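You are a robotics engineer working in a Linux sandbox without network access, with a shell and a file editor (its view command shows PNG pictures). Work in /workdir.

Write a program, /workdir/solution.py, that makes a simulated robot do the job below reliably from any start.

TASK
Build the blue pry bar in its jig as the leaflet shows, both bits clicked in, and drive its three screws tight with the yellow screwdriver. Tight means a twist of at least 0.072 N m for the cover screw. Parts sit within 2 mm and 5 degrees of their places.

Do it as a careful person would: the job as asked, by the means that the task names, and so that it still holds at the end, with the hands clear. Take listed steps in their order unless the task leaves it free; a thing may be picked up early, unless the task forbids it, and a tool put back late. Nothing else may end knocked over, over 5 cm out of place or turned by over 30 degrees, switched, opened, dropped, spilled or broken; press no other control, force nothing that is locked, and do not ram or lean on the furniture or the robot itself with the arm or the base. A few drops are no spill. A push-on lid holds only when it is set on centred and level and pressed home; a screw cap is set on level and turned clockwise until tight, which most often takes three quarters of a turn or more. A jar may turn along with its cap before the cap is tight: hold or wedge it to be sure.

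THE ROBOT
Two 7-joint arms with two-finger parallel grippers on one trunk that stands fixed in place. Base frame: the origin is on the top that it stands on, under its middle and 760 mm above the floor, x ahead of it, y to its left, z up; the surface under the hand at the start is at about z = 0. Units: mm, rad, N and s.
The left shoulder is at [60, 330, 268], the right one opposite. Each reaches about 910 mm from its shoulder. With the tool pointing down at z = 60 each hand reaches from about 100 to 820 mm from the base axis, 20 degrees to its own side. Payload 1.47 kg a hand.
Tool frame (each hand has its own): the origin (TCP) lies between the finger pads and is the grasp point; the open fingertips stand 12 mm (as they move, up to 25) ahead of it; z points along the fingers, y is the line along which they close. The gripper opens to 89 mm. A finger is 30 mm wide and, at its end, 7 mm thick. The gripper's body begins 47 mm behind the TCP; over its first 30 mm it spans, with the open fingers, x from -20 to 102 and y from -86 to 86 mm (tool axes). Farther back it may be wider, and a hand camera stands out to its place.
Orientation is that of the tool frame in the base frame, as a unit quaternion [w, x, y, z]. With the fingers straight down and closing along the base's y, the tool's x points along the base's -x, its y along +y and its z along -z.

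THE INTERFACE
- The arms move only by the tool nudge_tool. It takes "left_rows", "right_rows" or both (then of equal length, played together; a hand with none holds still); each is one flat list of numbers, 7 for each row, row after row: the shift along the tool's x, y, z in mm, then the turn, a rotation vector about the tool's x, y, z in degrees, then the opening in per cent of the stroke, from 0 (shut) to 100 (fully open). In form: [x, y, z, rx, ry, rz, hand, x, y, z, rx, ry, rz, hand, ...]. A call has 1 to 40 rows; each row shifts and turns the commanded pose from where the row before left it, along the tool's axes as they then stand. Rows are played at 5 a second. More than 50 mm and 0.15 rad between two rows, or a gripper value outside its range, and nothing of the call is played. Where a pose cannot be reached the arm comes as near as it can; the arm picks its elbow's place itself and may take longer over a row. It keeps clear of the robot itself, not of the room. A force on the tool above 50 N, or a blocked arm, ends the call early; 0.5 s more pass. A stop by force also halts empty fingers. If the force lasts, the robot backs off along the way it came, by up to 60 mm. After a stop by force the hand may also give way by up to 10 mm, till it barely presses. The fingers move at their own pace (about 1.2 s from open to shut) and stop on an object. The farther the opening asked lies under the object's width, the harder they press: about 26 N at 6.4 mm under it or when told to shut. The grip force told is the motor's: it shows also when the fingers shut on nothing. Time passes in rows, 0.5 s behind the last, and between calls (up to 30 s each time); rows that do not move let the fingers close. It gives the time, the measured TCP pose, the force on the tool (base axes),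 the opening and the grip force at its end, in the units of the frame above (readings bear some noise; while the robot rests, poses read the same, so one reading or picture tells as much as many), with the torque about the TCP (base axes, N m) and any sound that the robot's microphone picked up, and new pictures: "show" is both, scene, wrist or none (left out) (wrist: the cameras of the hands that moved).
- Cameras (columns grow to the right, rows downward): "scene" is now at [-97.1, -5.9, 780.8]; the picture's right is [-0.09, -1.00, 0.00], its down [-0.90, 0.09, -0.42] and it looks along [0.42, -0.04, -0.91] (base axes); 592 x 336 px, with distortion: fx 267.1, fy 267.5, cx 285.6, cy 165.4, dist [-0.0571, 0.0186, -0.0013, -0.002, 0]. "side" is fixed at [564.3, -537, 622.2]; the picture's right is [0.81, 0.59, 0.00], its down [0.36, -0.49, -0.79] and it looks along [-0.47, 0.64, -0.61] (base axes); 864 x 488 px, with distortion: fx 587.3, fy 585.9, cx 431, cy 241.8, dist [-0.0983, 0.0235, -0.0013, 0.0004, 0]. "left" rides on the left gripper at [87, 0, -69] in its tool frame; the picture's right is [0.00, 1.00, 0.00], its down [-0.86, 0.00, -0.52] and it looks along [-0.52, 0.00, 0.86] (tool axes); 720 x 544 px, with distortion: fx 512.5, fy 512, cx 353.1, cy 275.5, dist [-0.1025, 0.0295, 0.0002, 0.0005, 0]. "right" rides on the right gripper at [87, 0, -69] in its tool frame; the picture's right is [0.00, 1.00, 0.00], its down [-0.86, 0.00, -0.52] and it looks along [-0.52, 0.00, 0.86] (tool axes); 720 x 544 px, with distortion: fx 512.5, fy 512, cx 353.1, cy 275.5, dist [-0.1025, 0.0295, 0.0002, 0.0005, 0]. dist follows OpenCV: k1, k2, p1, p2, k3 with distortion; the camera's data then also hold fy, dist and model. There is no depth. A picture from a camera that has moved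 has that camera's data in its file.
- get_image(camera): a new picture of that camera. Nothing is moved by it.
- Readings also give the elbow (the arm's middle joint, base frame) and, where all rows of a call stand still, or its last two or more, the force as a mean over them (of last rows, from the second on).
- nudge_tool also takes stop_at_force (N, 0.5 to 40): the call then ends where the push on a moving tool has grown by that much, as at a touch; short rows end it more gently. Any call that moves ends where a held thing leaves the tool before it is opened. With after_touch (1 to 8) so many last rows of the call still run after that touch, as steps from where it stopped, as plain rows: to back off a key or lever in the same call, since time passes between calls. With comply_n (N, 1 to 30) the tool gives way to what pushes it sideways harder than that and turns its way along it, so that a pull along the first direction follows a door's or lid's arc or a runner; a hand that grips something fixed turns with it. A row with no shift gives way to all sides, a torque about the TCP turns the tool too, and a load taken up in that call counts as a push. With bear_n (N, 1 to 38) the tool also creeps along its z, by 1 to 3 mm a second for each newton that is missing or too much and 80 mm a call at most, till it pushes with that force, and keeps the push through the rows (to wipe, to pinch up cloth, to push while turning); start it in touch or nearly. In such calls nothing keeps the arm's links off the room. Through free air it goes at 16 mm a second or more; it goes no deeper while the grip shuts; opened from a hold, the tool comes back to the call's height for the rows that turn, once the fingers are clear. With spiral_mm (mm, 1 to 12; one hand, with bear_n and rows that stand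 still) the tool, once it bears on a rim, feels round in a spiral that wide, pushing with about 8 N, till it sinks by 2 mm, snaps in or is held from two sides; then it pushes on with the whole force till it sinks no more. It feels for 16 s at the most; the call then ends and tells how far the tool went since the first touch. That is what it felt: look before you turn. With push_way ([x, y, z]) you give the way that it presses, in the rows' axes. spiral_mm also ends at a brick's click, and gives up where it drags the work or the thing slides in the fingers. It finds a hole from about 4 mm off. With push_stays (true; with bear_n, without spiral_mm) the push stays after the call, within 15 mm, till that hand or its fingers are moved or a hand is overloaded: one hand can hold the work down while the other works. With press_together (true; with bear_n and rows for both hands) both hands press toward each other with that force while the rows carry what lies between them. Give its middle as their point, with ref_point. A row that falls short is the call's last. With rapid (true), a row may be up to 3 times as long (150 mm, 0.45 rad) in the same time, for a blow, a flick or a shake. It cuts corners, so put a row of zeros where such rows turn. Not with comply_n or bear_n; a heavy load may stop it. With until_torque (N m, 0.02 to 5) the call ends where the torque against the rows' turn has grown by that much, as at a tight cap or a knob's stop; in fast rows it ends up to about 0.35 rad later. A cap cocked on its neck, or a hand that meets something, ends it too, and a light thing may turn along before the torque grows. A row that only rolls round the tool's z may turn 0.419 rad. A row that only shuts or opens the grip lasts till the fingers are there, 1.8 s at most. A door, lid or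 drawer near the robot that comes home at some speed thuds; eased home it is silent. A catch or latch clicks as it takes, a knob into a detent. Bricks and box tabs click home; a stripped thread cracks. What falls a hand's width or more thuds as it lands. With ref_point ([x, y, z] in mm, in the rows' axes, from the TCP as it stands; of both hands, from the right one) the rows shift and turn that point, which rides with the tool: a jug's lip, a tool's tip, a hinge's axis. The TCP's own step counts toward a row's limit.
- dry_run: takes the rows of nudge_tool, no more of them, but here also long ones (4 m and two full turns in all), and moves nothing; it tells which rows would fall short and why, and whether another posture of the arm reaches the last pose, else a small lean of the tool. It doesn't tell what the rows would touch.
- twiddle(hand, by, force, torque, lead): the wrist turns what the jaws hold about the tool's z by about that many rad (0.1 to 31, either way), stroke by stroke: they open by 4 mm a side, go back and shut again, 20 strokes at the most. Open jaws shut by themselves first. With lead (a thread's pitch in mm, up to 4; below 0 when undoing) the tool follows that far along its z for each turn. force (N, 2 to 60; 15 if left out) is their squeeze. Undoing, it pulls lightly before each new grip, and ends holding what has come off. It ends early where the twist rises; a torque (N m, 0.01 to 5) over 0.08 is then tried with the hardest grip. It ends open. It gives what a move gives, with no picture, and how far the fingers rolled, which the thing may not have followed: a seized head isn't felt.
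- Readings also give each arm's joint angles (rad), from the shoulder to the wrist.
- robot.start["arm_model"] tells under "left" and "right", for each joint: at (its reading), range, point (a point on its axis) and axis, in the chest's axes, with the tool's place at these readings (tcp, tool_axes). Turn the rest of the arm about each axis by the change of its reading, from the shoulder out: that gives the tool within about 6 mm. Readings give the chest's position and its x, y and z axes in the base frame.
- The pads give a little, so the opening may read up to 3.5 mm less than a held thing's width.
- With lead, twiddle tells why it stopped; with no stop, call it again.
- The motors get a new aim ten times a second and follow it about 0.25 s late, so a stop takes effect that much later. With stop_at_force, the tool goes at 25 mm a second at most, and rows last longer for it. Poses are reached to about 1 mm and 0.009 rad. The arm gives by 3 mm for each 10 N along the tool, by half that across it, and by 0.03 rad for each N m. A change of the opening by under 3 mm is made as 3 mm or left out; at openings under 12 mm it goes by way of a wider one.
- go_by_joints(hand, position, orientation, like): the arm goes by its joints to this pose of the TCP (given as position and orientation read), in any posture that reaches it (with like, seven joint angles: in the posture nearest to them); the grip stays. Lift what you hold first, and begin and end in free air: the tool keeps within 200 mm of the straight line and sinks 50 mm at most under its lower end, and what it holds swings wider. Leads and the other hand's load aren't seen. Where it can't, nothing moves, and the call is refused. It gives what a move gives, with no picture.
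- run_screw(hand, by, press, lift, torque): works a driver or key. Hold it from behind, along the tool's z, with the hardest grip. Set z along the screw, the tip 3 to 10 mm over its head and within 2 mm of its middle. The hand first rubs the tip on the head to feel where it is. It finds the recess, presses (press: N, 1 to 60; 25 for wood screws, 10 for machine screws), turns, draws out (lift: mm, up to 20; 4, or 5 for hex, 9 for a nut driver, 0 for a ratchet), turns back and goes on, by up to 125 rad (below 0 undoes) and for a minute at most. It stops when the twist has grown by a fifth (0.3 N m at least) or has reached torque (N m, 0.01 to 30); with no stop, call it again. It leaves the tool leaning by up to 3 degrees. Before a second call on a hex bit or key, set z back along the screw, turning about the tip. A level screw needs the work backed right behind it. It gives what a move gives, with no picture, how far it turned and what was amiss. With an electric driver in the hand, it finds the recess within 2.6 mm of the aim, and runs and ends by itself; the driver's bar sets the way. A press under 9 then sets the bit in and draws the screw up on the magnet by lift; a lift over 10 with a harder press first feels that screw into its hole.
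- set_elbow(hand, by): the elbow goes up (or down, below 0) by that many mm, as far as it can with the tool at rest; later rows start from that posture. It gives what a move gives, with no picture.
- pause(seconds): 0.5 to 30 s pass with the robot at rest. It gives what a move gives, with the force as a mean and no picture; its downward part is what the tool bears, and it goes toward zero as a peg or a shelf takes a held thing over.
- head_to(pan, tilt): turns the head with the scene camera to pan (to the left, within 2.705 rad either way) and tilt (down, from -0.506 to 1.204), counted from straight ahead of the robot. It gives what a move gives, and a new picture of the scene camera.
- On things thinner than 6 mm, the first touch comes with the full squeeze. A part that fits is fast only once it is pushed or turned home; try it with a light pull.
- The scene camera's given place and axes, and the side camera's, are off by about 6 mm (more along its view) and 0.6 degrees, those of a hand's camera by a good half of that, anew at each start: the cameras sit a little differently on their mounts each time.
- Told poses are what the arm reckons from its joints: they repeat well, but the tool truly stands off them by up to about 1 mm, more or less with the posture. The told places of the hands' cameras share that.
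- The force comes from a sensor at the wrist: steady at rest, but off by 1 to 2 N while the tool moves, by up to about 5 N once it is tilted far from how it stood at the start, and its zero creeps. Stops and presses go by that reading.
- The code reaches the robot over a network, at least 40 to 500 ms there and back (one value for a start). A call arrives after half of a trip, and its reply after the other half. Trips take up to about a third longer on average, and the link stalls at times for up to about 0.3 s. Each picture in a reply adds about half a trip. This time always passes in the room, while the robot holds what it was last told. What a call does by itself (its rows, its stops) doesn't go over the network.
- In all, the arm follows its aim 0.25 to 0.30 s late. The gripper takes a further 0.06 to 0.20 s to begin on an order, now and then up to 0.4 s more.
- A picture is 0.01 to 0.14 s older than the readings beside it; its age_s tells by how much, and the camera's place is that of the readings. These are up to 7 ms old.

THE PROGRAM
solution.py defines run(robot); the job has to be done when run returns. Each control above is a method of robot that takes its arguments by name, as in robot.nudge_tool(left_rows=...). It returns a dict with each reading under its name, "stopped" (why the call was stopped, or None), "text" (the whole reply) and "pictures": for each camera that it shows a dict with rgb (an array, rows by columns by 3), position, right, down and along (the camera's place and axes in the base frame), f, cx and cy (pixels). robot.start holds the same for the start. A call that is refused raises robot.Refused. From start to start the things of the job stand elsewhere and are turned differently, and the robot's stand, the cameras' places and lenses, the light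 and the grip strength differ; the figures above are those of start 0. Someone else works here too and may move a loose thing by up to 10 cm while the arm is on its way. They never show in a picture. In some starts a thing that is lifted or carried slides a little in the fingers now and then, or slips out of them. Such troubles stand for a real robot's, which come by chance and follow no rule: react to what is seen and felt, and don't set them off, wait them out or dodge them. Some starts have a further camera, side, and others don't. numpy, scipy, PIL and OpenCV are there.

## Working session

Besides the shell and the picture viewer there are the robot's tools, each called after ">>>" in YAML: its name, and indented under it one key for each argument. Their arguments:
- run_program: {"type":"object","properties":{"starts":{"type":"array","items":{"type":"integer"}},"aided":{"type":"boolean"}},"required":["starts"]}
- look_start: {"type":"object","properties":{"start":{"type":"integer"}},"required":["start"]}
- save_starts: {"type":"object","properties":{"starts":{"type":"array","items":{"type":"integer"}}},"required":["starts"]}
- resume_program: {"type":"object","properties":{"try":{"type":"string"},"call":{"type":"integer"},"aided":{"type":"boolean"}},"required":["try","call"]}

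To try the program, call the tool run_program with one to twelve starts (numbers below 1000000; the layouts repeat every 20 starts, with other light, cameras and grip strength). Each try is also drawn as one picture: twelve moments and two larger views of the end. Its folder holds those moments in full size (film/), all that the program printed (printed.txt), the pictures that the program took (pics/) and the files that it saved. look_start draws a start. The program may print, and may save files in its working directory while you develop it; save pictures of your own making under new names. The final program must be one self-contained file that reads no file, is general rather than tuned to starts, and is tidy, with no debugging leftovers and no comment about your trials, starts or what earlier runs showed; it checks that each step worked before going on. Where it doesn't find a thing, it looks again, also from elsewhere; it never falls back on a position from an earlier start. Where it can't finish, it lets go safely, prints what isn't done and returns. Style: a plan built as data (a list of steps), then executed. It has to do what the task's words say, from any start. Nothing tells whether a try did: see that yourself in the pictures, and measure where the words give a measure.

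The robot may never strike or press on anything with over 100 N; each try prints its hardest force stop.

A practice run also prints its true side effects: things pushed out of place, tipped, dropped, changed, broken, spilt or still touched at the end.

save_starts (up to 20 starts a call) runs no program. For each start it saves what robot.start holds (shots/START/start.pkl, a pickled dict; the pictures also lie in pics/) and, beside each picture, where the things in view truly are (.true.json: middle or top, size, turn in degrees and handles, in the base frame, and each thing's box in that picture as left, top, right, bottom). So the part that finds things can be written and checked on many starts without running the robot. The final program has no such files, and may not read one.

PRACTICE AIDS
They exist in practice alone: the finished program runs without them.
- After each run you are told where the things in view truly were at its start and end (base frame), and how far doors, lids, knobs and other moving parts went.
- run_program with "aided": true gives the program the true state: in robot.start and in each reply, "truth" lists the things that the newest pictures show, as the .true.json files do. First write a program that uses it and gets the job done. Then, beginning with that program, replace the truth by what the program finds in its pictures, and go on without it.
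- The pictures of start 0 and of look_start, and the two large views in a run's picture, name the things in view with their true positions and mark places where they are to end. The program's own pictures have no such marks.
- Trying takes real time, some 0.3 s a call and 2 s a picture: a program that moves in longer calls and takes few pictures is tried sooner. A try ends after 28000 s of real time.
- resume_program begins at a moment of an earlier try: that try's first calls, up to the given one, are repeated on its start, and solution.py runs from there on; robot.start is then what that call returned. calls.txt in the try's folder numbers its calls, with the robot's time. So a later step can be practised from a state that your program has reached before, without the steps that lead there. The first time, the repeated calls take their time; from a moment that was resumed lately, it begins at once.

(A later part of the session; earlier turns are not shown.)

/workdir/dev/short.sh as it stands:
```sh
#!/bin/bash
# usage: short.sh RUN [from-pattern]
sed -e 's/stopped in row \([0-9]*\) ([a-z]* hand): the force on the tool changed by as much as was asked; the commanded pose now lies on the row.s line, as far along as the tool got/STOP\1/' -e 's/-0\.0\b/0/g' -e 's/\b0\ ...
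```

>>> run_program:
  starts: [449,450,451,454,456,457,458,442]
  aided: true

```text
start 449: the program ran to its end; ended at 1146 s after 317 calls; force stops 0; side effects: none; picture: runs/043_start449/film.png
truly, at the start (base frame, mm): pry bar jig middle [235.0, -200.0, 15.0], turned -90.0 degrees; pry bar back plate middle [244.0, 87.0, 24.0], turned -91.0 degrees; pry bar core middle [286.0, 81.0, 19.0], turned -91.0 degrees; pry bar cover plate middle [328.0, 85.0, 17.0], turned -91.0 degrees; pocket clip middle [203.0, 157.0, 19.0], turned -91.0 degrees; red banded bit middle [202.0, 103.0, 19.0], turned -91.0 degrees; green banded bit middle [201.0, 72.0, 19.0], turned -91.0 degrees; cover screw middle [209.0, -70.0, 8.0], turned -4.0 degrees; cover screw middle [200.0, 11.0, 18.0], turned -91.0 degrees; cover screw middle [199.0, -17.0, 18.0], turned -91.0 degrees; pry bar leaflet middle [473.0, -118.0, 133.0], turned -90.0 degrees; cross screwdriver middle [323.0, -266.0, 15.0], turned -97.0 degrees; parts board middle [265.0, 81.0, 11.0], turned -91.0 degrees; steel parts dish middle [360.0, 305.0, 21.0], turned -90.0 degrees; wallet middle [660.0, 70.0, 9.0], turned -83.0 degrees; threadlocker cap middle [585.0, -430.0, 67.0], turned -80.0 degrees
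truly, at the end (base frame, mm): pry bar jig middle [235.0, -200.0, 15.0], turned -90.0 degrees; pry bar back plate middle [235.0, -187.0, 30.0], turned -91.0 degrees; pry bar core middle [235.0, -200.0, 29.0], turned -91.0 degrees; pry bar cover plate middle [235.0, -187.0, 33.0], turned -90.0 degrees; pocket clip middle [235.0, -141.0, 38.0], turned -91.0 degrees; red banded bit middle [235.0, -197.0, 30.0], turned -91.0 degrees; green banded bit middle [235.0, -227.0, 30.0], turned -91.0 degrees; cover screw middle [236.0, -121.0, 32.0], turned 151.0 degrees; cover screw middle [235.0, -175.0, 31.0], turned -30.0 degrees; cover screw middle [234.0, -257.0, 31.0], turned 142.0 degrees
truly, parts that move: calliper slide slides from 0 (shut) to 100 (open) mm: -0 at the start, -0 to -0 on the way, -0 at the end; kitchen scale tare button slides from 0 (shut) to 2 (open) mm: -0 at the start, -0 to -0 on the way, -0 at the end
The pry bar is built.

start 450: the program ran to its end; ended at 1819 s after 590 calls; force stops 0; side effects: none; picture: runs/043_start450/film.png
truly, at the start (base frame, mm): pry bar jig middle [167.0, -279.0, 15.0], turned 96.0 degrees; pry bar back plate middle [196.0, 19.0, 24.0], turned -94.0 degrees; pry bar core middle [246.0, -35.0, 19.0], turned -90.0 degrees; pry bar cover plate middle [288.0, -29.0, 17.0], turned -90.0 degrees; pocket clip middle [162.0, 39.0, 19.0], turned -90.0 degrees; red banded bit middle [162.0, -15.0, 19.0], turned -90.0 degrees; green banded bit middle [162.0, -45.0, 19.0], turned -90.0 degrees; cover screw middle [162.0, -79.0, 18.0], turned -90.0 degrees; cover screw middle [162.0, -107.0, 18.0], turned -90.0 degrees; cover screw middle [144.0, -146.0, 16.0], turned -70.0 degrees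; pry bar leaflet middle [425.0, -200.0, 133.0], turned -90.0 degrees; bunch of keys middle [580.0, -160.0, 3.0], turned -60.0 degrees; wallet middle [610.0, -30.0, 9.0], turned -83.0 degrees; threadlocker cap middle [535.0, -530.0, 67.0], turned -80.0 degrees; size eight star bit middle [422.0, -582.0, 23.0], turned 0.0 degrees; parts board middle [225.0, -35.0, 11.0], turned -90.0 degrees
truly, at the end (base frame, mm): pry bar jig middle [169.0, -280.0, 15.0], turned 97.0 degrees; pry bar back plate middle [171.0, -293.0, 30.0], turned 97.0 degrees; pry bar core middle [169.0, -279.0, 29.0], turned 97.0 degrees; pry bar cover plate middle [171.0, -292.0, 33.0], turned 97.0 degrees; pocket clip middle [176.0, -338.0, 38.0], turned 97.0 degrees; red banded bit middle [170.0, -283.0, 30.0], turned 97.0 degrees; green banded bit middle [166.0, -253.0, 30.0], turned 97.0 degrees; cover screw middle [161.0, -79.0, 18.0], turned -88.0 degrees; cover screw middle [161.0, -107.0, 18.0], turned -90.0 degrees; cover screw middle [179.0, -358.0, 35.0], turned 160.0 degrees
truly, parts that move: calliper slide slides from 0 (shut) to 100 (open) mm: -0 at the start, -0 to -0 on the way, -0 at the end; kitchen scale tare button slides from 0 (shut) to 2 (open) mm: -0 at the start, -0 to -0 on the way, -0 at the end; surface cleaner bottle trigger turns from 0 (shut) to 20 (open) degrees: -0 at the start, -0 to -0 on the way, -0 at the end
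Could not set the middle screw in its hole: the fingers missed the middle screw.
Not done: set the middle screw in its hole; set the front screw in its hole; drive the rear screw tight; drive the middle screw tight; drive the front screw tight; see that the bar lies down in its jig.

start 451: the program ran to its end; ended at 1795 s after 448 calls; force stops 0; side effects: none; picture: runs/043_start451/film.png
truly, at the start (base frame, mm): pry bar jig middle [236.0, -222.0, 15.0], turned 88.0 degrees; pry bar back plate middle [335.0, 50.0, 27.0], turned 88.0 degrees; pry bar core middle [296.0, 65.0, 19.0], turned -90.0 degrees; pry bar cover plate middle [338.0, 70.0, 17.0], turned -90.0 degrees; pocket clip middle [212.0, 139.0, 19.0], turned -90.0 degrees; red banded bit middle [212.0, 85.0, 19.0], turned -90.0 degrees; green banded bit middle [212.0, 54.0, 19.0], turned -90.0 degrees; cover screw middle [213.0, 21.0, 18.0], turned -90.0 degrees; cover screw middle [212.0, -7.0, 18.0], turned -90.0 degrees; cover screw middle [212.0, -35.0, 18.0], turned -90.0 degrees; pry bar leaflet middle [475.0, -100.0, 133.0], turned -90.0 degrees; parts board middle [275.0, 65.0, 11.0], turned -90.0 degrees; steel parts dish middle [360.0, 305.0, 21.0], turned -90.0 degrees; cross screwdriver middle [328.0, -261.0, 15.0], turned -90.0 degrees; wallet middle [660.0, 70.0, 9.0], turned -83.0 degrees; polishing cloth middle [630.0, 331.0, 1.0], its own corners [[524.0, 431.0, 1.0], [527.0, 237.0, 1.0], [724.0, 237.0, 2.0], [722.0, 432.0, 2.0]], 100% lying open
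truly, at the end (base frame, mm): pry bar jig middle [236.0, -222.0, 15.0], turned 88.0 degrees; pry bar back plate middle [235.0, -236.0, 30.0], turned 88.0 degrees; pry bar core middle [236.0, -222.0, 29.0], turned 88.0 degrees; pry bar cover plate middle [235.0, -236.0, 33.0], turned 88.0 degrees; pocket clip middle [233.0, -282.0, 38.0], turned 87.0 degrees; red banded bit middle [235.0, -227.0, 30.0], turned 88.0 degrees; green banded bit middle [236.0, -197.0, 30.0], turned 88.0 degrees; cover screw middle [235.0, -247.0, 31.0], turned -116.0 degrees; cover screw middle [233.0, -301.0, 32.0], turned -28.0 degrees; cover screw middle [238.0, -166.0, 31.0], turned -119.0 degrees
truly, parts that move: calliper slide slides from 0 (shut) to 100 (open) mm: -0 at the start, -0 to -0 on the way, -0 at the end; kitchen scale tare button slides from 0 (shut) to 2 (open) mm: -0 at the start, -0 to -0 on the way, -0 at the end
The pry bar is built.

start 454: the program ran to its end; ended at 1650 s after 408 calls; force stops 0; side effects: none; picture: runs/043_start454/film.png
truly, at the start (base frame, mm): pry bar jig middle [254.0, -175.0, 15.0], turned -84.0 degrees; pry bar back plate middle [190.0, 259.0, 8.0], turned -173.0 degrees; pry bar core middle [289.0, 111.0, 19.0], turned -86.0 degrees; pry bar cover plate middle [330.0, 119.0, 17.0], turned -86.0 degrees; pocket clip middle [200.0, 179.0, 19.0], turned -86.0 degrees; red banded bit middle [204.0, 125.0, 19.0], turned -86.0 degrees; green banded bit middle [206.0, 94.0, 19.0], turned -86.0 degrees; cover screw middle [208.0, 61.0, 18.0], turned -86.0 degrees; cover screw middle [210.0, 33.0, 18.0], turned -86.0 degrees; cover screw middle [196.0, -5.0, 16.0], turned -59.0 degrees; pry bar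 leaflet middle [475.0, -50.0, 133.0], turned -90.0 degrees; steel parts dish middle [360.0, 355.0, 21.0], turned -90.0 degrees; parts board middle [268.0, 109.0, 11.0], turned -86.0 degrees; cross screwdriver middle [330.0, -210.0, 15.0], turned -90.0 degrees; vernier calliper middle [219.0, 402.0, 3.0], turned -90.0 degrees; wallet middle [660.0, 120.0, 9.0], turned -83.0 degrees
truly, at the end (base frame, mm): pry bar jig middle [254.0, -175.0, 15.0], turned -84.0 degrees; pry bar back plate middle [253.0, -162.0, 30.0], turned -84.0 degrees; pry bar core middle [254.0, -176.0, 29.0], turned -85.0 degrees; pry bar cover plate middle [253.0, -162.0, 33.0], turned -85.0 degrees; pocket clip middle [248.0, -116.0, 38.0], turned -82.0 degrees; red banded bit middle [254.0, -172.0, 30.0], turned -85.0 degrees; green banded bit middle [256.0, -202.0, 30.0], turned -85.0 degrees; cover screw middle [251.0, -150.0, 31.0], turned -23.0 degrees; cover screw middle [260.0, -232.0, 31.0], turned -24.0 degrees; cover screw middle [246.0, -97.0, 32.0], turned 151.0 degrees
truly, parts that move: calliper slide slides from 0 (shut) to 100 (open) mm: -0 at the start, -0 to -0 on the way, -0 at the end; kitchen scale tare button slides from 0 (shut) to 2 (open) mm: -0 at the start, -0 to -0 on the way, -0 at the end
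The pry bar is built.

start 456: the program ran to its end; ended at 1617 s after 428 calls; force stops 0; side effects: none; picture: runs/043_start456/film.png
truly, at the start (base frame, mm): pry bar jig middle [193.0, -170.0, 15.0], turned 127.0 degrees; pry bar back plate middle [248.0, 175.0, 24.0], turned -87.0 degrees; pry bar core middle [290.0, 172.0, 19.0], turned -87.0 degrees; pry bar cover plate middle [332.0, 180.0, 17.0], turned -87.0 degrees; pocket clip middle [202.0, 241.0, 19.0], turned -87.0 degrees; red banded bit middle [205.0, 187.0, 19.0], turned -87.0 degrees; green banded bit middle [207.0, 156.0, 19.0], turned -87.0 degrees; cover screw middle [209.0, 123.0, 18.0], turned -87.0 degrees; cover screw middle [211.0, 95.0, 18.0], turned -87.0 degrees; cover screw middle [200.0, 41.0, 8.0], turned -23.0 degrees; pry bar leaflet middle [475.0, 0.0, 133.0], turned -90.0 degrees; steel parts dish middle [360.0, 405.0, 21.0], turned -90.0 degrees; cross screwdriver middle [330.0, -160.0, 15.0], turned -90.0 degrees; bunch of keys middle [630.0, 40.0, 3.0], turned -60.0 degrees; threadlocker cap middle [585.0, -330.0, 67.0], turned -80.0 degrees; parts board middle [269.0, 171.0, 11.0], turned -87.0 degrees
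truly, at the end (base frame, mm): pry bar jig middle [193.0, -170.0, 15.0], turned 127.0 degrees; pry bar back plate middle [201.0, -181.0, 30.0], turned 127.0 degrees; pry bar core middle [193.0, -170.0, 29.0], turned 127.0 degrees; pry bar cover plate middle [332.0, 180.0, 17.0], turned -87.0 degrees; pocket clip middle [202.0, 241.0, 19.0], turned -87.0 degrees; red banded bit middle [205.0, 187.0, 19.0], turned -87.0 degrees; green banded bit middle [207.0, 156.0, 19.0], turned -87.0 degrees; cover screw middle [209.0, 123.0, 18.0], turned -87.0 degrees; cover screw middle [211.0, 95.0, 18.0], turned -87.0 degrees; cover screw middle [200.0, 41.0, 8.0], turned -23.0 degrees
truly, parts that move: calliper slide slides from 0 (shut) to 100 (open) mm: -0 at the start, -0 to -0 on the way, -0 at the end
Could not lay the red bit in the rear pocket: the fingers missed the red bit.
Not done: lay the red bit in the rear pocket; click the red bit in; lay the green bit in the front pocket; click the green bit in; set the cover plate over the pins; set the clip on the rear pin; look over the bench again; set the rear screw in its hole; set the middle screw in its hole; set the front screw in its hole; drive the rear screw tight; drive the middle screw tight; drive the front screw tight; see that the bar lies down in its jig.

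start 457: the program ran to its end; ended at 1516 s after 408 calls; force stops 0; side effects: none; picture: runs/043_start457/film.png
truly, at the start (base frame, mm): pry bar jig middle [235.0, -200.0, 15.0], turned -90.0 degrees; pry bar back plate middle [247.0, 72.0, 24.0], turned -85.0 degrees; pry bar core middle [289.0, 71.0, 19.0], turned -85.0 degrees; pry bar cover plate middle [330.0, 80.0, 17.0], turned -85.0 degrees; pocket clip middle [199.0, 137.0, 19.0], turned -85.0 degrees; red banded bit middle [204.0, 84.0, 19.0], turned -85.0 degrees; green banded bit middle [206.0, 53.0, 19.0], turned -85.0 degrees; cover screw middle [209.0, 19.0, 18.0], turned -85.0 degrees; cover screw middle [212.0, -8.0, 18.0], turned -85.0 degrees; cover screw middle [214.0, -36.0, 18.0], turned -85.0 degrees; pry bar leaflet middle [475.0, -100.0, 133.0], turned -90.0 degrees; cross screwdriver middle [319.0, -263.0, 15.0], turned -85.0 degrees; parts board middle [268.0, 69.0, 11.0], turned -85.0 degrees; steel parts dish middle [360.0, 305.0, 21.0], turned -90.0 degrees; vernier calliper middle [219.0, 352.0, 3.0], turned -90.0 degrees; cross screwdriver middle [304.0, -485.0, 11.0], turned 3.0 degrees
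truly, at the end (base frame, mm): pry bar jig middle [235.0, -200.0, 15.0], turned -90.0 degrees; pry bar back plate middle [235.0, -186.0, 30.0], turned -90.0 degrees; pry bar core middle [235.0, -200.0, 29.0], turned -90.0 degrees; pry bar cover plate middle [235.0, -187.0, 33.0], turned -90.0 degrees; pocket clip middle [235.0, -141.0, 38.0], turned -90.0 degrees; red banded bit middle [235.0, -196.0, 30.0], turned -90.0 degrees; green banded bit middle [235.0, -227.0, 30.0], turned -90.0 degrees; cover screw middle [236.0, -257.0, 31.0], turned 147.0 degrees; cover screw middle [235.0, -121.0, 32.0], turned 168.0 degrees; cover screw middle [235.0, -175.0, 31.0], turned 59.0 degrees
truly, parts that move: calliper slide slides from 0 (shut) to 100 (open) mm: -0 at the start, -0 to -0 on the way, -0 at the end; kitchen scale tare button slides from 0 (shut) to 2 (open) mm: -0 at the start, -0 to -0 on the way, -0 at the end
The pry bar is built.

start 458: the program ran to its end; ended at 1191 s after 341 calls; force stops 0; side effects: none; picture: runs/043_start458/film.png
truly, at the start (base frame, mm): pry bar jig middle [220.0, -265.0, 15.0], turned 110.0 degrees; pry bar back plate middle [253.0, 69.0, 24.0], turned -90.0 degrees; pry bar core middle [295.0, 64.0, 19.0], turned -90.0 degrees; pry bar cover plate middle [337.0, 70.0, 17.0], turned -90.0 degrees; pocket clip middle [211.0, 138.0, 19.0], turned -90.0 degrees; red banded bit middle [211.0, 84.0, 19.0], turned -90.0 degrees; green banded bit middle [211.0, 53.0, 19.0], turned -90.0 degrees; cover screw middle [211.0, 19.0, 18.0], turned -90.0 degrees; cover screw middle [211.0, -9.0, 18.0], turned -90.0 degrees; cover screw middle [211.0, -37.0, 18.0], turned -90.0 degrees; pry bar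 leaflet middle [475.0, -100.0, 133.0], turned -90.0 degrees; cross screwdriver middle [334.0, -270.0, 15.0], turned -90.0 degrees; parts board middle [274.0, 64.0, 11.0], turned -90.0 degrees; threadlocker cap middle [585.0, -430.0, 67.0], turned -80.0 degrees; steel parts dish middle [360.0, 305.0, 21.0], turned -90.0 degrees; size eight star bit middle [472.0, -482.0, 23.0], turned 0.0 degrees
truly, at the end (base frame, mm): pry bar jig middle [241.0, -253.0, 15.0], turned 109.0 degrees; pry bar back plate middle [245.0, -266.0, 30.0], turned 109.0 degrees; pry bar core middle [241.0, -254.0, 29.0], turned 109.0 degrees; pry bar cover plate middle [245.0, -266.0, 33.0], turned 109.0 degrees; pocket clip middle [260.0, -310.0, 38.0], turned 109.0 degrees; red banded bit middle [242.0, -257.0, 30.0], turned 109.0 degrees; green banded bit middle [232.0, -229.0, 30.0], turned 109.0 degrees; cover screw middle [249.0, -277.0, 31.0], turned -104.0 degrees; cover screw middle [222.0, -200.0, 31.0], turned -107.0 degrees; cover screw middle [267.0, -328.0, 32.0], turned -9.0 degrees
truly, parts that move: calliper slide slides from 0 (shut) to 100 (open) mm: -0 at the start, -0 to -0 on the way, -0 at the end; kitchen scale tare button slides from 0 (shut) to 2 (open) mm: -0 at the start, -0 to -0 on the way, -0 at the end
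The pry bar is built.

start 442: the program ran to its end; ended at 2259 s after 585 calls; force stops 0; side effects: none; picture: runs/043_start442/film.png
truly, at the start (base frame, mm): pry bar jig middle [198.0, -257.0, 15.0], turned -90.0 degrees; pry bar back plate middle [247.0, 93.0, 24.0], turned -92.0 degrees; pry bar core middle [289.0, 86.0, 19.0], turned -92.0 degrees; pry bar cover plate middle [331.0, 90.0, 17.0], turned -92.0 degrees; pocket clip middle [207.0, 163.0, 19.0], turned -92.0 degrees; red banded bit middle [205.0, 109.0, 19.0], turned -92.0 degrees; green banded bit middle [204.0, 78.0, 19.0], turned -92.0 degrees; cover screw middle [218.0, -71.0, 8.0], turned -38.0 degrees; cover screw middle [202.0, -11.0, 18.0], turned -92.0 degrees; pry bar leaflet middle [475.0, -100.0, 133.0], turned -90.0 degrees; parts board middle [268.0, 87.0, 11.0], turned -92.0 degrees; cross screwdriver middle [302.0, -266.0, 15.0], turned -102.0 degrees; wallet middle [660.0, 70.0, 9.0], turned -83.0 degrees; steel parts dish middle [360.0, 305.0, 21.0], turned -90.0 degrees; bunch of keys middle [630.0, -60.0, 3.0], turned -60.0 degrees; threadlocker cap middle [585.0, -430.0, 67.0], turned -80.0 degrees
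truly, at the end (base frame, mm): pry bar jig middle [196.0, -257.0, 15.0], turned -91.0 degrees; pry bar back plate middle [196.0, -244.0, 30.0], turned -92.0 degrees; pry bar core middle [196.0, -257.0, 29.0], turned -92.0 degrees; pry bar cover plate middle [196.0, -244.0, 33.0], turned -92.0 degrees; pocket clip middle [197.0, -198.0, 38.0], turned -89.0 degrees; red banded bit middle [196.0, -255.0, 30.0], turned -92.0 degrees; green banded bit middle [195.0, -284.0, 30.0], turned -92.0 degrees; cover screw middle [198.0, -178.0, 32.0], turned -155.0 degrees; cover screw middle [194.0, -314.0, 31.0], turned 52.0 degrees; cover screw middle [196.0, -232.0, 31.0], turned 145.0 degrees
truly, parts that move: calliper slide slides from 0 (shut) to 100 (open) mm: -0 at the start, -0 to -0 on the way, -0 at the end; kitchen scale tare button slides from 0 (shut) to 2 (open) mm: -0 at the start, -0 to -0 on the way, -0 at the end
The pry bar is built.
```

```bash
cd /workdir; dev/short.sh 043_start456 . 170 | sed -n '/step 7/,$p' | head -90
```

```text
#56 == step 7 ('red bit',) cpu 17
#56 red bit survey 1.25 [206.2 187.0 18.2|0 0.1 -86.5] 0.51 [301.2 185.6 6.0|0 0 93.9] 0.48 [249.1 -384.5 34.0|-0.1 0 -174.4] 0.47 [302.3 175.8 6.1|0 0 -87.5]
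#56   hand left 93.49 8.34
#57   first 0.61 [205.1 187.4 20.7|0 0 -87.3] 0.34 [205.2 188.5 20.9|0 0 89.9]
#58   second 0.70 [205.2 187.8 21.5|0.1 0 -86.9]
#58   rests [205.2 186.7 19.2|0.1 0 -86.9]
#60 TROUBLE a finger met something at the red bit 
#67 jig 1.27 [191.0 -172.1 1.9|0.9 -0.7 126.6] 0.88 [191.0 -172.1 1.9|0.9 -0.7 126.6]
#69   jig 0.79 [191.8 -170.9 0.1|0.1 -0.1 126.5]
#69   placed 0.17 0.34 [0.1 0 0.8|0 0 -0.1] [0.7 0.1 0.8|0 0 -0.5]
#79 red bit rummaged 0.41 [204.6 -170.5 32.0|-29.9 0 -53.6] 0.41 [201.2 -166.0 31.6|24.1 0.2 126.4] 0.40 [204.5 -170.4 32.3|-29.8 0 -52.9] 0.40 [201.2 -166.0 31.5|24.4 0.
#79   grip 1 left -86.78 [200.4 -165.7 59.1|180.0 -40.0 36.4] 12.00 6 0.46 False False
#87   close 0.29 [186.8 -175.2 33.9|48.2 0.5 124.5] 0.29 [186.8 -175.3 33.9|48.0 0.4 124.3] 0.29 [186.9 -175.2 34.1|47.9 0.4 124.9]
#87   grip 437 left 16.33 [186.8 -175.2 56.6|180.0 0 34.5] 24.93 12 1.79 False True
#90   close 0.31 [199.1 -164.6 35.7|53.8 0.2 125.9] 0.31 [199.1 -164.6 35.7|53.8 0.2 125.9] 0.30 [199.1 -164.6 35.7|53.8 0.7 126.3]
#90   grip 1221 left 27.34 [200.3 -166.1 57.2|180.0 -0.2 -54.1] 7.30 12 1.46 True True
#93   close 0.25 [202.0 -171.0 32.9|162.4 0.2 -53.6] 0.25 [198.3 -165.5 32.8|17.2 0.7 124.5] 0.24 [198.3 -165.4 32.8|16.6 -0.1 124.4]
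#93   grip 2 left -114.03 [197.1 -166.7 61.0|180.0 -40.0 36.4] 12.01 6 0.44 False True
#93   sweep 1034 9.44 [186.3 -144.7 58.1|180.0 0 -60.0] [7.5, -13.0, 0]
#97   swept [8.2, -13.8, 0] -0.76 [0.1, -0.3, 0.5]
#101   close 0.25 [202.0 -171.2 32.8|-10.8 1.9 -51.9] 0.25 [189.7 -180.7 34.0|35.6 -1.6 -55.3] 0.24 [186.2 -175.5 32.8|-6.0 0.4 128.4]
#101   grip 2 left -127.65 [196.8 -167.2 61.2|180.0 -40.0 38.1] 12.07 6 0.54 False True
#101   sweep 1036 8.14 [212.1 -160.2 58.1|180.0 0 -45.0] [-10.6, -10.6, 0]
#105   swept [-10.4, -11.0, 0] -1.21 [-0.2, -0.8, 0.8]
#109   close 0.25 [201.9 -170.7 32.4|-11.6 0.1 -52.0] 0.24 [201.9 -170.8 32.4|-11.2 0.3 -52.0] 0.24 [189.3 -179.9 33.2|35.8 -0.4 -55.8]
#109   grip 0 None -inf
#109   sweep 988 6.46 [207.4 -151.5 57.8|180.0 0 -15.0] [-3.9, -14.5, 0]
#113   swept [-5.3, -15.8, 0] -0.84 [0.4, -0.4, 0.6]
#117   close 0.32 [199.8 -166.6 34.7|44.5 1.1 125.3] 0.31 [199.8 -166.6 34.8|46.5 1.0 124.9] 0.31 [199.8 -166.6 34.7|45.3 1.0 125.2]
#117   grip 1109 left 25.73 [204.2 -172.8 57.3|180.0 -1.1 -54.7] 7.07 12 1.41 True True
#120   close 0.28 [186.4 -175.5 33.4|23.8 0.8 125.0] 0.27 [186.4 -175.6 33.5|24.0 0.5 124.9] 0.27 [186.4 -175.6 33.5|24.0 0.3 124.8]
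#120   grip 531 left 27.24 [187.3 -176.9 56.7|180.0 -0.8 -55.0] 6.52 12 0.78 True True
#125   gripped 1.36 0.00 [0.7, 0.4, 3.5] [186.7 -178.1 57.1|-179.8 -0.7 -55.0]
#125 TROUBLE the fingers missed the red bit 
#132 jig 1.19 [190.8 -172.1 1.7|0.6 -0.8 126.6] 0.86 [190.7 -172.1 1.7|0.6 -0.8 126.6]
#134   jig 0.70 [192.1 -171.6 -0.3|0 -0.2 126.7]
#134   placed 0.17 0.36 [0.1 0.2 3.7|0 0 -0.1] [0.6 0.3 3.7|0 0 -0.5]
#144 red bit rummaged 0.43 [204.1 -170.9 31.7|-24.1 0 -54.0] 0.40 [200.3 -165.7 31.0|-17.7 0 125.7] 0.39 [200.3 -165.6 31.1|-18.7 -0.1 125.8] 0.37 [204.6 -172.0 30.9|5.6 
#144   grip 1 left -90.85 [199.8 -166.1 58.9|180.0 -40.0 36.0] 12.00 6 0.46 False False
#152   close 0.31 [203.5 -171.5 34.6|-11.8 0.7 -51.9] 0.29 [203.7 -171.5 34.8|-13.0 0.6 -51.7] 0.29 [203.6 -171.5 34.8|-12.2 0.6 -52.0]
#152   grip 719 left 27.57 [203.1 -170.9 57.0|-180.0 -0.7 128.1] 7.19 12 1.63 True True
#155   close 0.27 [198.5 -166.8 33.4|15.7 0.9 124.4] 0.27 [198.5 -166.8 33.4|15.7 0.9 124.4] 0.27 [198.4 -166.7 33.3|17.5 0.1 124.8]
#155   grip 2 left -134.64 [200.9 -172.8 61.6|180.0 -40.0 34.4] 12.03 6 0.49 False True
#155   sweep 796 8.83 [214.1 -193.1 58.4|-180.0 0 120.0] [-7.5, 13.0, 0]
#159   swept [-7.9, 13.4, 0] -0.53 [0.2, -0.8, -0.1]
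#163   close 0.34 [198.2 -166.5 34.4|17.6 -0.2 125.3] 0.33 [198.4 -166.7 34.4|18.8 -0.6 125.3] 0.32 [186.1 -175.3 33.9|149.8 1.7 124.6]
#163   grip 44 left 11.56 [207.2 -160.1 57.0|180.0 0 35.3] 24.91 12 1.04 False True
#166   close 0.29 [198.4 -166.1 33.5|42.8 -0.2 127.3] 0.29 [198.4 -166.2 33.4|44.4 0.1 127.4] 0.28 [198.4 -166.2 33.3|44.5 -0.8 127.0]
#166   grip 62 left 15.11 [207.1 -159.4 56.4|180.0 0 37.3] 24.91 12 1.55 False True
#171   gripped 0.52 0.00 [1.0, -0.3, 4.3] [208.5 -159.9 56.9|180.0 0.3 37.7]
#171 TROUBLE the fingers missed the red bit 
#178 jig 1.29 [190.9 -172.0 1.6|0.5 -0.9 126.7] 0.89 [190.9 -172.0 1.6|0.5 -0.9 126.7]
#180   jig 0.71 [191.4 -171.2 0.8|0.1 -0.1 126.6]
#180   placed 0.17 0.36 [0.2 0.1 4.1|0 0 0] [0.7 0.2 4.1|0 0 -0.4]
#190 red bit rummaged 0.38 [204.4 -170.6 31.9|5.7 -0.1 -54.9] 0.37 [204.4 -170.7 32.0|5.8 -1.4 -54.8] 0.36 [200.8 -165.7 31.6|29.8 0.1 125.9] 0.35 [200.8 -165.7 31.5|30.5
#190   grip 11 left 7.01 [217.7 -161.3 49.7|-180.0 -40.0 -144.9] 24.90 12 0.42 False True
#198   close 0.31 [201.5 -171.9 33.6|47.7 1.0 -54.7] 0.30 [201.5 -171.9 33.6|47.6 1.1 -54.7] 0.30 [201.6 -171.9 33.5|47.6 0.3 -54.9]
#198   grip 392 right 13.72 [201.5 -171.9 56.6|180.0 0 35.3] 24.95 12 1.24 False True
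#207   close 0.30 [201.6 -165.4 35.9|0.2 -0.2 125.3] 0.29 [201.5 -165.3 35.9|-0.5 -1.2 124.9] 0.29 [204.4 -170.3 34.8|-59.9 0.2 -52.8]
#207   grip 1367 right 26.85 [202.8 -167.1 56.4|180.0 0.2 -54.7] 7.34 12 1.29 True True
#210   close 0.29 [203.3 -170.7 32.6|-18.5 -0.3 -52.2] 0.29 [203.2 -170.7 32.5|-18.4 0.4 -52.1] 0.29 [203.2 -170.7 32.5|-18.4 0.4 -52.1]
#210   grip 67 right 10.41 [208.9 -166.5 55.9|180.0 0 37.8] 24.92 12 0.34 False True
#213   close 0.29 [201.2 -165.4 35.4|60.1 -2.1 124.3] 0.29 [201.2 -165.6 35.1|59.9 -0.1 125.1] 0.28 [201.0 -165.5 35.1|60.1 -2.4 124.4]
#213   grip 1313 right 26.67 [202.8 -167.7 56.5|180.0 2.1 -55.7] 7.34 12 1.29 True True
#216   close 0.27 [187.4 -174.9 32.4|-11.8 -0.1 128.0] 0.27 [187.4 -174.9 32.4|-11.8 -0.7 128.0] 0.26 [187.3 -174.8 32.4|-11.2 -0.1 128.3]
#216   grip 0 None -inf
#216   sweep 1040 9.30 [203.3 -201.1 57.3|180.0 0 -60.0] [-7.5, 13.0, 0]
#219   swept [0.1, -0.1, 0] 19.86 [0.7, -0.2, -0.1]
#223   close 0.30 [190.8 -179.7 32.7|11.2 1.7 -55.6] 0.30 [203.0 -170.7 32.2|-11.6 -0.4 -53.0] 0.30 [203.1 -170.7 32.3|-11.7 -0.4 -53.1]
#223   grip 2 left 0.92 [188.3 -173.8 60.8|-180.0 -40.0 -145.6] 12.09 6 0.61 False True
#223   sweep 1052 11.45 [175.2 -153.4 57.6|180.0 0 -60.0] [7.5, -13.0, 0]
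#227   swept [7.3, -12.8, 0] -0.46 [0.9, -0.1, 0.1]
#231   close 0.29 [191.2 -180.1 32.4|11.3 0.6 -54.5] 0.29 [191.2 -180.2 32.4|12.1 -0.2 -54.4] 0.29 [187.6 -175.4 32.1|-12.1 0.8 128.1]
#231   grip 0 None -inf
#231   sweep 1016 7.21 [171.5 -172.3 57.6|-180.0 0 -90.0] [15.0, 0, 0]
#234   swept [0.5, -0.1, 0] 20.49 [0.7, -0.1, 0.1]
#238   close 0.27 [187.4 -174.8 33.1|-20.1 1.5 128.4] 0.27 [187.4 -174.8 33.1|-20.1 1.5 128.4] 0.27 [187.3 -174.7 33.1|-19.9 1.1 128.8]
#238 TROUBLE the red bit lies where the fingers cannot take it 
#245 jig 1.37 [193.9 -169.6 -1.1|0.1 -0.7 126.4] 0.96 [194.9 -170.5 1.3|0.7 1.0 -53.7]
#247   jig 0.77 [194.1 -171.4 -0.8|0 0 126.6]
#247   placed 0.26 0.36 [-0.1 -0.4 2.5|-0.1 0.1 -0.4] [0.4 -0.2 2.5|-0.1 0.1 -0.8]
#252 red bit rummaged 0.42 [204.6 -170.6 31.8|-41.0 0.4 -53.9] 0.41 [204.7 -170.6 31.5|-41.9 -0.2 -53.4] 0.40 [200.8 -165.7 30.7|-11.7 0.1 124.9] 0.39 [200.8 -165.8 30.7|
#252   grip 0 None -inf
#260   close 0.28 [190.3 -179.7 34.0|0.9 -0.5 -54.2] 0.28 [190.6 -180.1 34.0|1.2 1.0 -55.0] 0.28 [191.0 -180.3 34.4|0.3 0.7 -54.7]
#260   grip 1281 left 26.47 [189.0 -177.9 56.3|-180.0 0.5 125.8] 7.34 12 1.25 True True
#262 TROUBLE the left hand stopped short: out of reach 
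#269 jig 1.28 [190.0 -172.2 1.7|0.6 -0.9 126.7] 0.91 [189.8 -172.0 2.2|-0.1 -0.1 -53.2]
#271   jig 0.71 [191.6 -170.9 0.2|0.1 -0.1 126.7]
#271   placed 0.25 0.36 [-0.1 -0.6 2.4|-0.1 0 -0.2] [0.4 -0.4 2.4|-0.1 0 -0.6]
#281 red bit rummaged 0.42 [200.7 -166.3 31.1|-5.9 0.5 127.4] 0.42 [200.7 -166.4 30.9|-5.4 1.9 127.1] 0.42 [200.7 -166.4 30.9|-5.4 1.9 127.1] 0.42 [204.2 -171.2 31.0|5.8 
```

```bash
cd /workdir; dev/short.sh 043_start450 . 170 | sed -n '/step 14/,$p' | head -120
```

```text
#231 == step 14 ('rear screw',) cpu 123
#231 screw survey 1.31 [144.7 -144.9 9.0|0 0 0] 0.98 [161.7 -78.5 9.0|0 0 0] 0.94 [161.7 -106.6 9.0|0 0 0] 0.38 [320.6 97.0 9.0|0 0 0]
#231   hand right 30.00 -3.62
#232   first 1.00 [142.0 -150.2 0|0 0 0]
#233   second 0.51 [144.3 -145.7 10.2|0 0 30.0]
#233   rests [143.0 -146.8 8.0|0 0 30.0]
#235 TROUBLE a finger met something at the rear screw 
#242 jig 1.17 [244.1 -276.0 -0.1|0.9 -0.4 90.0] 0.85 [244.1 -276.0 -0.2|0.9 -0.5 90.0]
#249   jig 0.86 [243.9 -275.4 -0.2|0.1 -0.4 89.8]
#249   placed 0.18 0.10 [0.4 0.4 6.4|0 0 0] [-0.2 -0.1 6.4|0 0 0]
#259 screw rummaged 0.26 [143.5 -148.8 23.3|-179.6 0.9 -72.7] 0.26 [142.9 -148.4 23.9|179.3 0.3 -72.9] 0.25 [143.4 -148.8 23.6|179.8 0.8 -72.8] 0.25 [143.4 -148.8 23.6|17
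#259   grip 2 left 4.70 [135.2 -161.2 31.9|180.0 0 56.5] 8.84 6 0.48 False True
#267   close 0.43 [142.7 -146.6 7.4|-1.3 -0.1 -74.3] 0.43 [142.8 -146.6 7.4|-0.1 0.9 36.2] 0.43 [142.8 -146.6 7.4|-0.1 0.9 36.3]
#267   grip 3829 left 31.87 [142.1 -147.8 43.1|-179.4 1.1 48.8] 8.89 12 2.75 True False
#271   gripped 0.64 9.00 [-0.3, 0.3, 0.5] [142.2 -147.7 43.8|-179.4 1.1 48.9]
#274   held 0.60 [-0.1 0 0|0 0 0] 9.00
#274   jig 0.79 [243.8 -275.7 -0.3|0 0 89.9]
#275   hover off [0.1 0 0.3|-0.1 0.3 -0.2]
#276   short 0.61 [-0.7, 0.4, 0.2] None [-0.2 0.3 -1.6|-0.1 0.1 -0.2]
#280   jig 0.85 [243.7 -275.2 -0.7|0.1 -0.4 89.8]
#280   placed 0.83 0.92 [0.1 0.2 0.3|0 0 0] [-0.5 -0.3 0.3|0 0 0]
#280 == step 15 ('middle screw',) cpu 157
#285 screw survey 1.71 [163.5 -80.2 9.0|0 0 0] 1.53 [163.5 -107.7 9.0|0 0 0] 0.43 [269.0 317.3 0|0 0 0] 0.40 [244.8 -493.7 0|0 0 0]
#285   hand left -90.00 23.38
#286   first 1.00 [158.8 -103.5 0|0 0 0] 0.98 [159.1 -73.9 0|0 0 0]
#287   second 0.71 [161.6 -77.6 8.7|0 0 90.0]
#287   rests [161.9 -78.1 10.0|0 0 90.0]
#293   gripped 0.65 0.00 [0.5, 0.8, 2.7] [161.6 -79.4 49.8|-180.0 0 -90.0]
#293 TROUBLE the fingers missed the middle screw 
#300 jig 0.88 [245.0 -277.2 -1.7|0.7 -0.3 89.8] 0.87 [245.1 -277.0 -0.9|0.6 -0.5 89.8]
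#302   jig 0.86 [243.9 -275.1 -0.8|0.1 -0.4 89.9]
#302   placed 0.31 0.33 [0.2 0 6.7|0 0 0] [-0.2 -0.3 6.7|0 0 0.1]
#312 screw rummaged 0.25 [247.4 -356.0 57.6|-179.5 1.3 113.4] 0.25 [245.9 -354.6 41.0|2.3 2.7 29.4] 0.24 [247.8 -355.8 57.6|-179.8 1.0 113.4] 0.24 [247.7 -356.0 57.6|-179
#312   grip 5472 right 26.83 [247.4 -356.2 75.8|180.0 0 122.2] 4.84 12 4.79 False False
#315   close 0.18 [244.6 -372.4 34.7|55.0 -71.2 126.7] 0.18 [257.7 -351.6 34.8|73.9 60.3 -15.8] 0.17 [257.7 -351.7 34.9|75.1 60.5 -14.9]
#315 TROUBLE the middle screw is not in sight 
#322 jig 1.07 [244.4 -276.3 -0.2|0.9 -0.5 89.9] 0.82 [244.4 -276.3 -0.2|0.9 -0.6 89.9]
#322 screw survey 1.27 [162.1 -106.7 9.0|0 0 0] 1.01 [162.5 -79.4 9.0|0 0 0] 0.40 [266.4 318.7 0|0 0 0] 0.37 [316.1 -289.9 9.0|0 0 0]
#327   hand left -90.00 23.98
#328   first 1.00 [157.7 -72.3 0|0 0 0] 1.00 [158.6 -101.9 0|0 0 0]
#329   second 0.60 [161.3 -106.0 9.6|0 0 90.0]
#329   rests [161.5 -106.2 10.0|0 0 90.0]
#335   gripped 0.92 0.00 [-0.8, 1.3, 2.3] [162.3 -105.7 49.8|179.9 0.1 -90.0]
#335 TROUBLE the fingers missed the middle screw 
#342 jig 0.91 [245.5 -277.4 -0.4|0.5 -0.3 89.9] 0.89 [245.4 -278.2 -2.2|0.7 0.1 89.9]
#344   jig 0.83 [244.0 -275.4 -0.4|0 -0.2 89.8]
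#344   placed 0.32 0.32 [0 0.2 6.8|0 0 0] [-0.4 -0.2 6.8|0 0 0.1]
#354 screw rummaged 0.44 [244.6 -240.6 47.0|-178.7 -0.6 -101.4] 0.44 [244.4 -240.6 49.3|179.4 -0.1 87.3] 0.44 [244.5 -240.7 46.7|-178.1 -0.3 -101.5] 0.44 [244.5 -240.7 46
#354   grip 4140 left 29.50 [244.7 -240.6 65.1|180.0 0 23.9] 4.90 12 4.81 False False
#362   close 0.36 [244.1 -278.7 34.5|76.2 -41.7 -177.3] 0.36 [244.1 -278.7 34.7|76.5 -41.3 -177.6] 0.35 [245.8 -277.5 34.8|79.2 -29.1 -173.1]
#362   grip 423 left 20.15 [243.0 -287.8 59.0|180.0 0 83.4] 4.80 12 0.55 False True
#365   close 0.34 [243.9 -281.9 34.0|-29.4 78.0 59.8] 0.33 [243.8 -281.9 34.2|-31.1 78.9 57.5] 0.33 [243.8 -281.9 34.2|-31.1 78.9 57.5]
#365   grip 462 left 21.19 [243.9 -291.0 58.7|180.0 0 -90.3] 4.77 12 0.90 False True
#368   close 0.38 [243.0 -292.1 33.3|64.7 64.0 153.1] 0.38 [243.0 -292.1 33.3|63.9 63.4 152.4] 0.37 [243.1 -292.0 33.0|61.4 64.0 151.2]
#368   grip 227 left 15.08 [243.6 -283.3 58.9|-180.0 0 -93.9] 8.85 12 0.69 False True
#373   gripped 0.31 0.00 [-0.2, 0.3, 3.4] [244.0 -284.9 58.4|-179.8 -0.5 -93.7]
#373 TROUBLE the fingers missed the middle screw 
#380 jig 0.90 [246.2 -277.2 -0.6|-1.9 -0.3 89.8] 0.89 [246.0 -277.4 -1.8|-1.6 -0.2 89.8]
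#382   jig 0.68 [242.8 -274.8 -1.0|-0.1 -0.4 89.7]
#382   placed 0.33 0.32 [-0.2 -0.3 9.1|0 0 0] [-0.5 -0.6 9.1|0 0 0.1]
#392 screw rummaged 0.44 [244.1 -240.4 47.0|179.9 0.1 -12.7] 0.44 [244.1 -240.4 47.0|179.9 0.1 -12.7] 0.43 [243.9 -240.7 48.9|-179.6 -0.3 -13.1] 0.42 [244.2 -241.1 46.6|-
#392   grip 3900 left 29.50 [244.1 -240.4 65.1|180.0 0 -84.0] 4.81 12 4.80 False False
#400   close 0.41 [244.7 -265.6 33.4|7.8 -79.1 -88.1] 0.41 [242.3 -249.7 33.5|28.9 77.8 -55.1] 0.40 [244.7 -265.6 33.4|7.5 -79.0 -87.9]
#400   grip 329 left 19.99 [243.2 -256.9 58.4|180.0 0 -80.1] 8.90 12 2.33 False True
#405   gripped 0.89 0.00 [-0.7, 1.2, 2.7] [243.5 -258.0 58.3|179.9 -0.1 -80.2]
#405 TROUBLE the fingers missed the middle screw 
#412 jig 0.88 [246.1 -278.3 -4.4|-1.6 0.6 89.7] 0.87 [245.9 -277.1 -1.8|-1.7 -0.1 89.8]
#414   jig 0.66 [243.2 -275.2 -0.4|0 -0.3 89.7]
#414   placed 0.33 0.55 [0.1 -0.2 9.7|0 0 0] [-0.2 -0.5 9.7|0 0 0.1]
#424 screw rummaged 0.41 [244.5 -242.6 49.2|179.7 -0.7 -73.5] 0.40 [243.9 -287.7 46.1|180.0 -0.6 31.4] 0.40 [244.0 -240.8 48.4|179.9 0.4 -42.3] 0.39 [244.6 -242.9 48.5|17
#424   grip 4344 left 29.50 [244.5 -242.6 68.2|180.0 0 -4.6] 4.84 12 4.81 False False
#432   close 0.37 [241.8 -238.3 33.2|-73.7 58.7 -160.8] 0.37 [241.8 -238.3 33.2|-73.7 58.7 -160.8] 0.36 [241.7 -238.3 33.2|-73.6 58.6 -160.5]
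#432   grip 112 right 8.68 [242.6 -247.1 58.6|180.0 0 -84.9] 8.90 12 0.34 False True
#432   sweep 992 9.81 [248.9 -264.6 60.2|180.0 0 0] [0, 15.0, 0]
#436   swept [0.3, 15.7, 0] -0.36 [-0.7, 0.4, -0.2]
#440   close 0.35 [241.2 -238.0 32.7|70.1 56.6 -8.7] 0.34 [241.0 -238.2 32.3|64.2 64.0 -15.7] 0.33 [240.9 -238.3 32.2|63.4 63.8 -16.6]
#440   grip 1 left 0.48 [242.7 -250.8 62.0|-180.0 -40.0 -171.9] 5.84 6 0.33 False True
#440   sweep 990 8.22 [240.5 -265.5 60.1|180.0 0 15.0] [-3.9, 14.5, 0]
#444   swept [-3.5, 15.0, 0] -1.23 [-0.7, 0, -0.3]
#448   close 0.33 [242.0 -237.8 33.4|65.7 -64.1 27.3] 0.31 [242.0 -237.8 33.6|68.7 -63.6 23.8] 0.31 [242.0 -237.8 33.6|69.1 -63.4 24.0]
#448   grip 7 left 5.04 [231.7 -251.7 61.7|180.0 15.0 5.2] 5.60 6 0.35 False True
#453   gripped 0.50 0.00 [0.8, 0.6, 1.9] [233.1 -252.9 60.6|179.3 15.1 5.3]
#453 TROUBLE the fingers missed the middle screw 
#460 jig 1.24 [246.1 -276.9 -1.4|-1.8 0 89.9] 0.89 [246.1 -276.9 -1.5|-1.8 -0.1 89.9]
#462   jig 0.61 [243.0 -275.2 -0.3|0 -0.3 89.9]
#462   placed 0.32 0.32 [0 0.1 6.8|0 0 0] [-0.4 -0.2 6.8|0 0 0.1]
#472 screw rummaged 0.45 [244.1 -240.9 47.4|-179.5 0.1 -74.1] 0.44 [244.2 -241.1 46.8|179.9 0.7 -74.1] 0.44 [244.2 -241.1 46.8|179.9 0.7 -74.1] 0.42 [244.2 -240.8 47.5|17
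#472   grip 4139 left 29.50 [244.2 -240.9 65.5|180.0 0 25.6] 4.78 12 5.13 False False
#480   close 0.37 [242.3 -279.0 33.7|51.5 74.3 138.2] 0.37 [242.0 -279.0 33.7|78.6 -23.6 179.0] 0.36 [242.2 -278.9 33.5|47.6 74.0 134.2]
#480   grip 278 left 14.86 [242.9 -270.2 59.2|180.0 0 85.6] 8.89 12 1.38 False True
#483   close 0.34 [242.8 -277.9 35.2|-0.5 81.0 88.5] 0.33 [242.9 -278.0 31.2|-74.5 -41.5 -11.5] 0.33 [242.6 -278.2 34.6|-0.5 81.4 88.6]
#483   grip 263 left 15.04 [242.9 -269.0 58.8|180.0 0 89.0] 8.90 12 1.21 False True
#488   gripped -0.13 0.00 [-0.9, 0.1, 3.0] [243.1 -270.6 57.9|179.9 -0.1 88.9]
#488 TROUBLE the fingers missed the middle screw 
#495 jig 0.89 [246.4 -277.6 -2.7|-1.2 -0.1 89.9] 0.88 [246.5 -277.3 -1.8|-1.3 -0.3 89.9]
#497   jig 0.66 [243.4 -275.2 -0.4|-0.1 -0.2 89.7]
#497   placed 0.31 0.34 [0 0.1 6.9|0 0 0] [-0.3 -0.2 6.9|0 0 0.1]
#507 screw rummaged 0.41 [244.8 -239.5 46.4|179.9 0.9 58.1] 0.41 [244.8 -239.5 46.4|179.9 0.9 58.1] 0.39 [244.7 -239.8 46.9|180.0 0.1 58.2] 0.39 [244.7 -239.8 46.9|180.0 
#507   grip 4215 right 29.52 [244.8 -239.5 64.5|180.0 0 -55.0] 4.83 12 4.80 False False
#510   close 0.38 [242.5 -250.0 32.5|78.9 -17.7 8.5] 0.37 [242.5 -249.9 32.6|79.9 -16.8 8.1] 0.36 [242.5 -249.9 32.4|79.1 -17.7 8.4]
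#510   grip 2 left -309.72 [244.0 -262.8 61.7|180.0 -40.0 5.1] 5.77 6 0.47 False True
#510   sweep 1002 11.38 [250.2 -276.4 60.2|180.0 0 0] [0, 15.0, 0]
#514   swept [0.2, 15.6, 0] -0.40 [-0.1, 0, -0.2]
#518   close 0.33 [243.9 -280.3 31.8|-70.1 -58.4 -21.8] 0.30 [243.8 -278.4 32.0|-70.1 -58.0 -24.0] 0.30 [244.2 -250.1 32.9|77.0 -35.3 6.3]
#518   grip 0 None -inf
#518   sweep 962 8.42 [254.5 -254.0 60.4|180.0 0 180.0] [0, -15.0, 0]
#522   swept [-0.3, -14.9, 0] -0.61 [-0.1, 0, -0.1]
#525   close 0.35 [242.4 -266.1 32.6|-67.1 -58.9 164.8] 0.33 [242.4 -266.0 32.8|-72.3 -52.6 169.3] 0.32 [242.5 -266.0 33.0|-74.1 -52.7 169.8]
#525   grip 2 left -0.40 [243.9 -278.8 63.0|-180.0 -40.0 -175.3] 5.67 6 0.37 False True
#525   sweep 944 10.42 [247.9 -292.0 60.4|180.0 0 15.0] [-3.9, 14.5, 0]
#529   swept [-4.1, 15.1, 0] -1.22 [-0.2, 0.3, 0.2]
#533   close 0.38 [244.6 -249.8 32.9|-64.8 63.6 -151.0] 0.38 [244.6 -249.8 32.9|-64.8 63.6 -151.0] 0.38 [244.5 -249.8 32.8|-64.0 63.1 -149.8]
#533   grip 8 right 4.64 [234.5 -263.9 61.1|180.0 15.0 6.2] 5.80 6 0.34 False True
#538   gripped 0.95 0.00 [-0.5, -0.1, 3.3] [235.0 -263.4 60.9|-179.9 14.8 6.1]
#538 TROUBLE the fingers missed the middle screw 
#538 == step 16 recover cpu 415
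#545 jig 1.18 [243.9 -275.6 -0.4|-1.1 0.7 90.0] 0.83 [243.9 -275.6 -0.5|-1.2 0.6 90.0]
#545 == step 17 slide_jig_back cpu 419
#545 slide right [98.7 0 28.5|180.0 -20.0 180.0] 47.45
#546   jig 0.63 [243.0 -275.3 -0.6|0 0 89.9]
```

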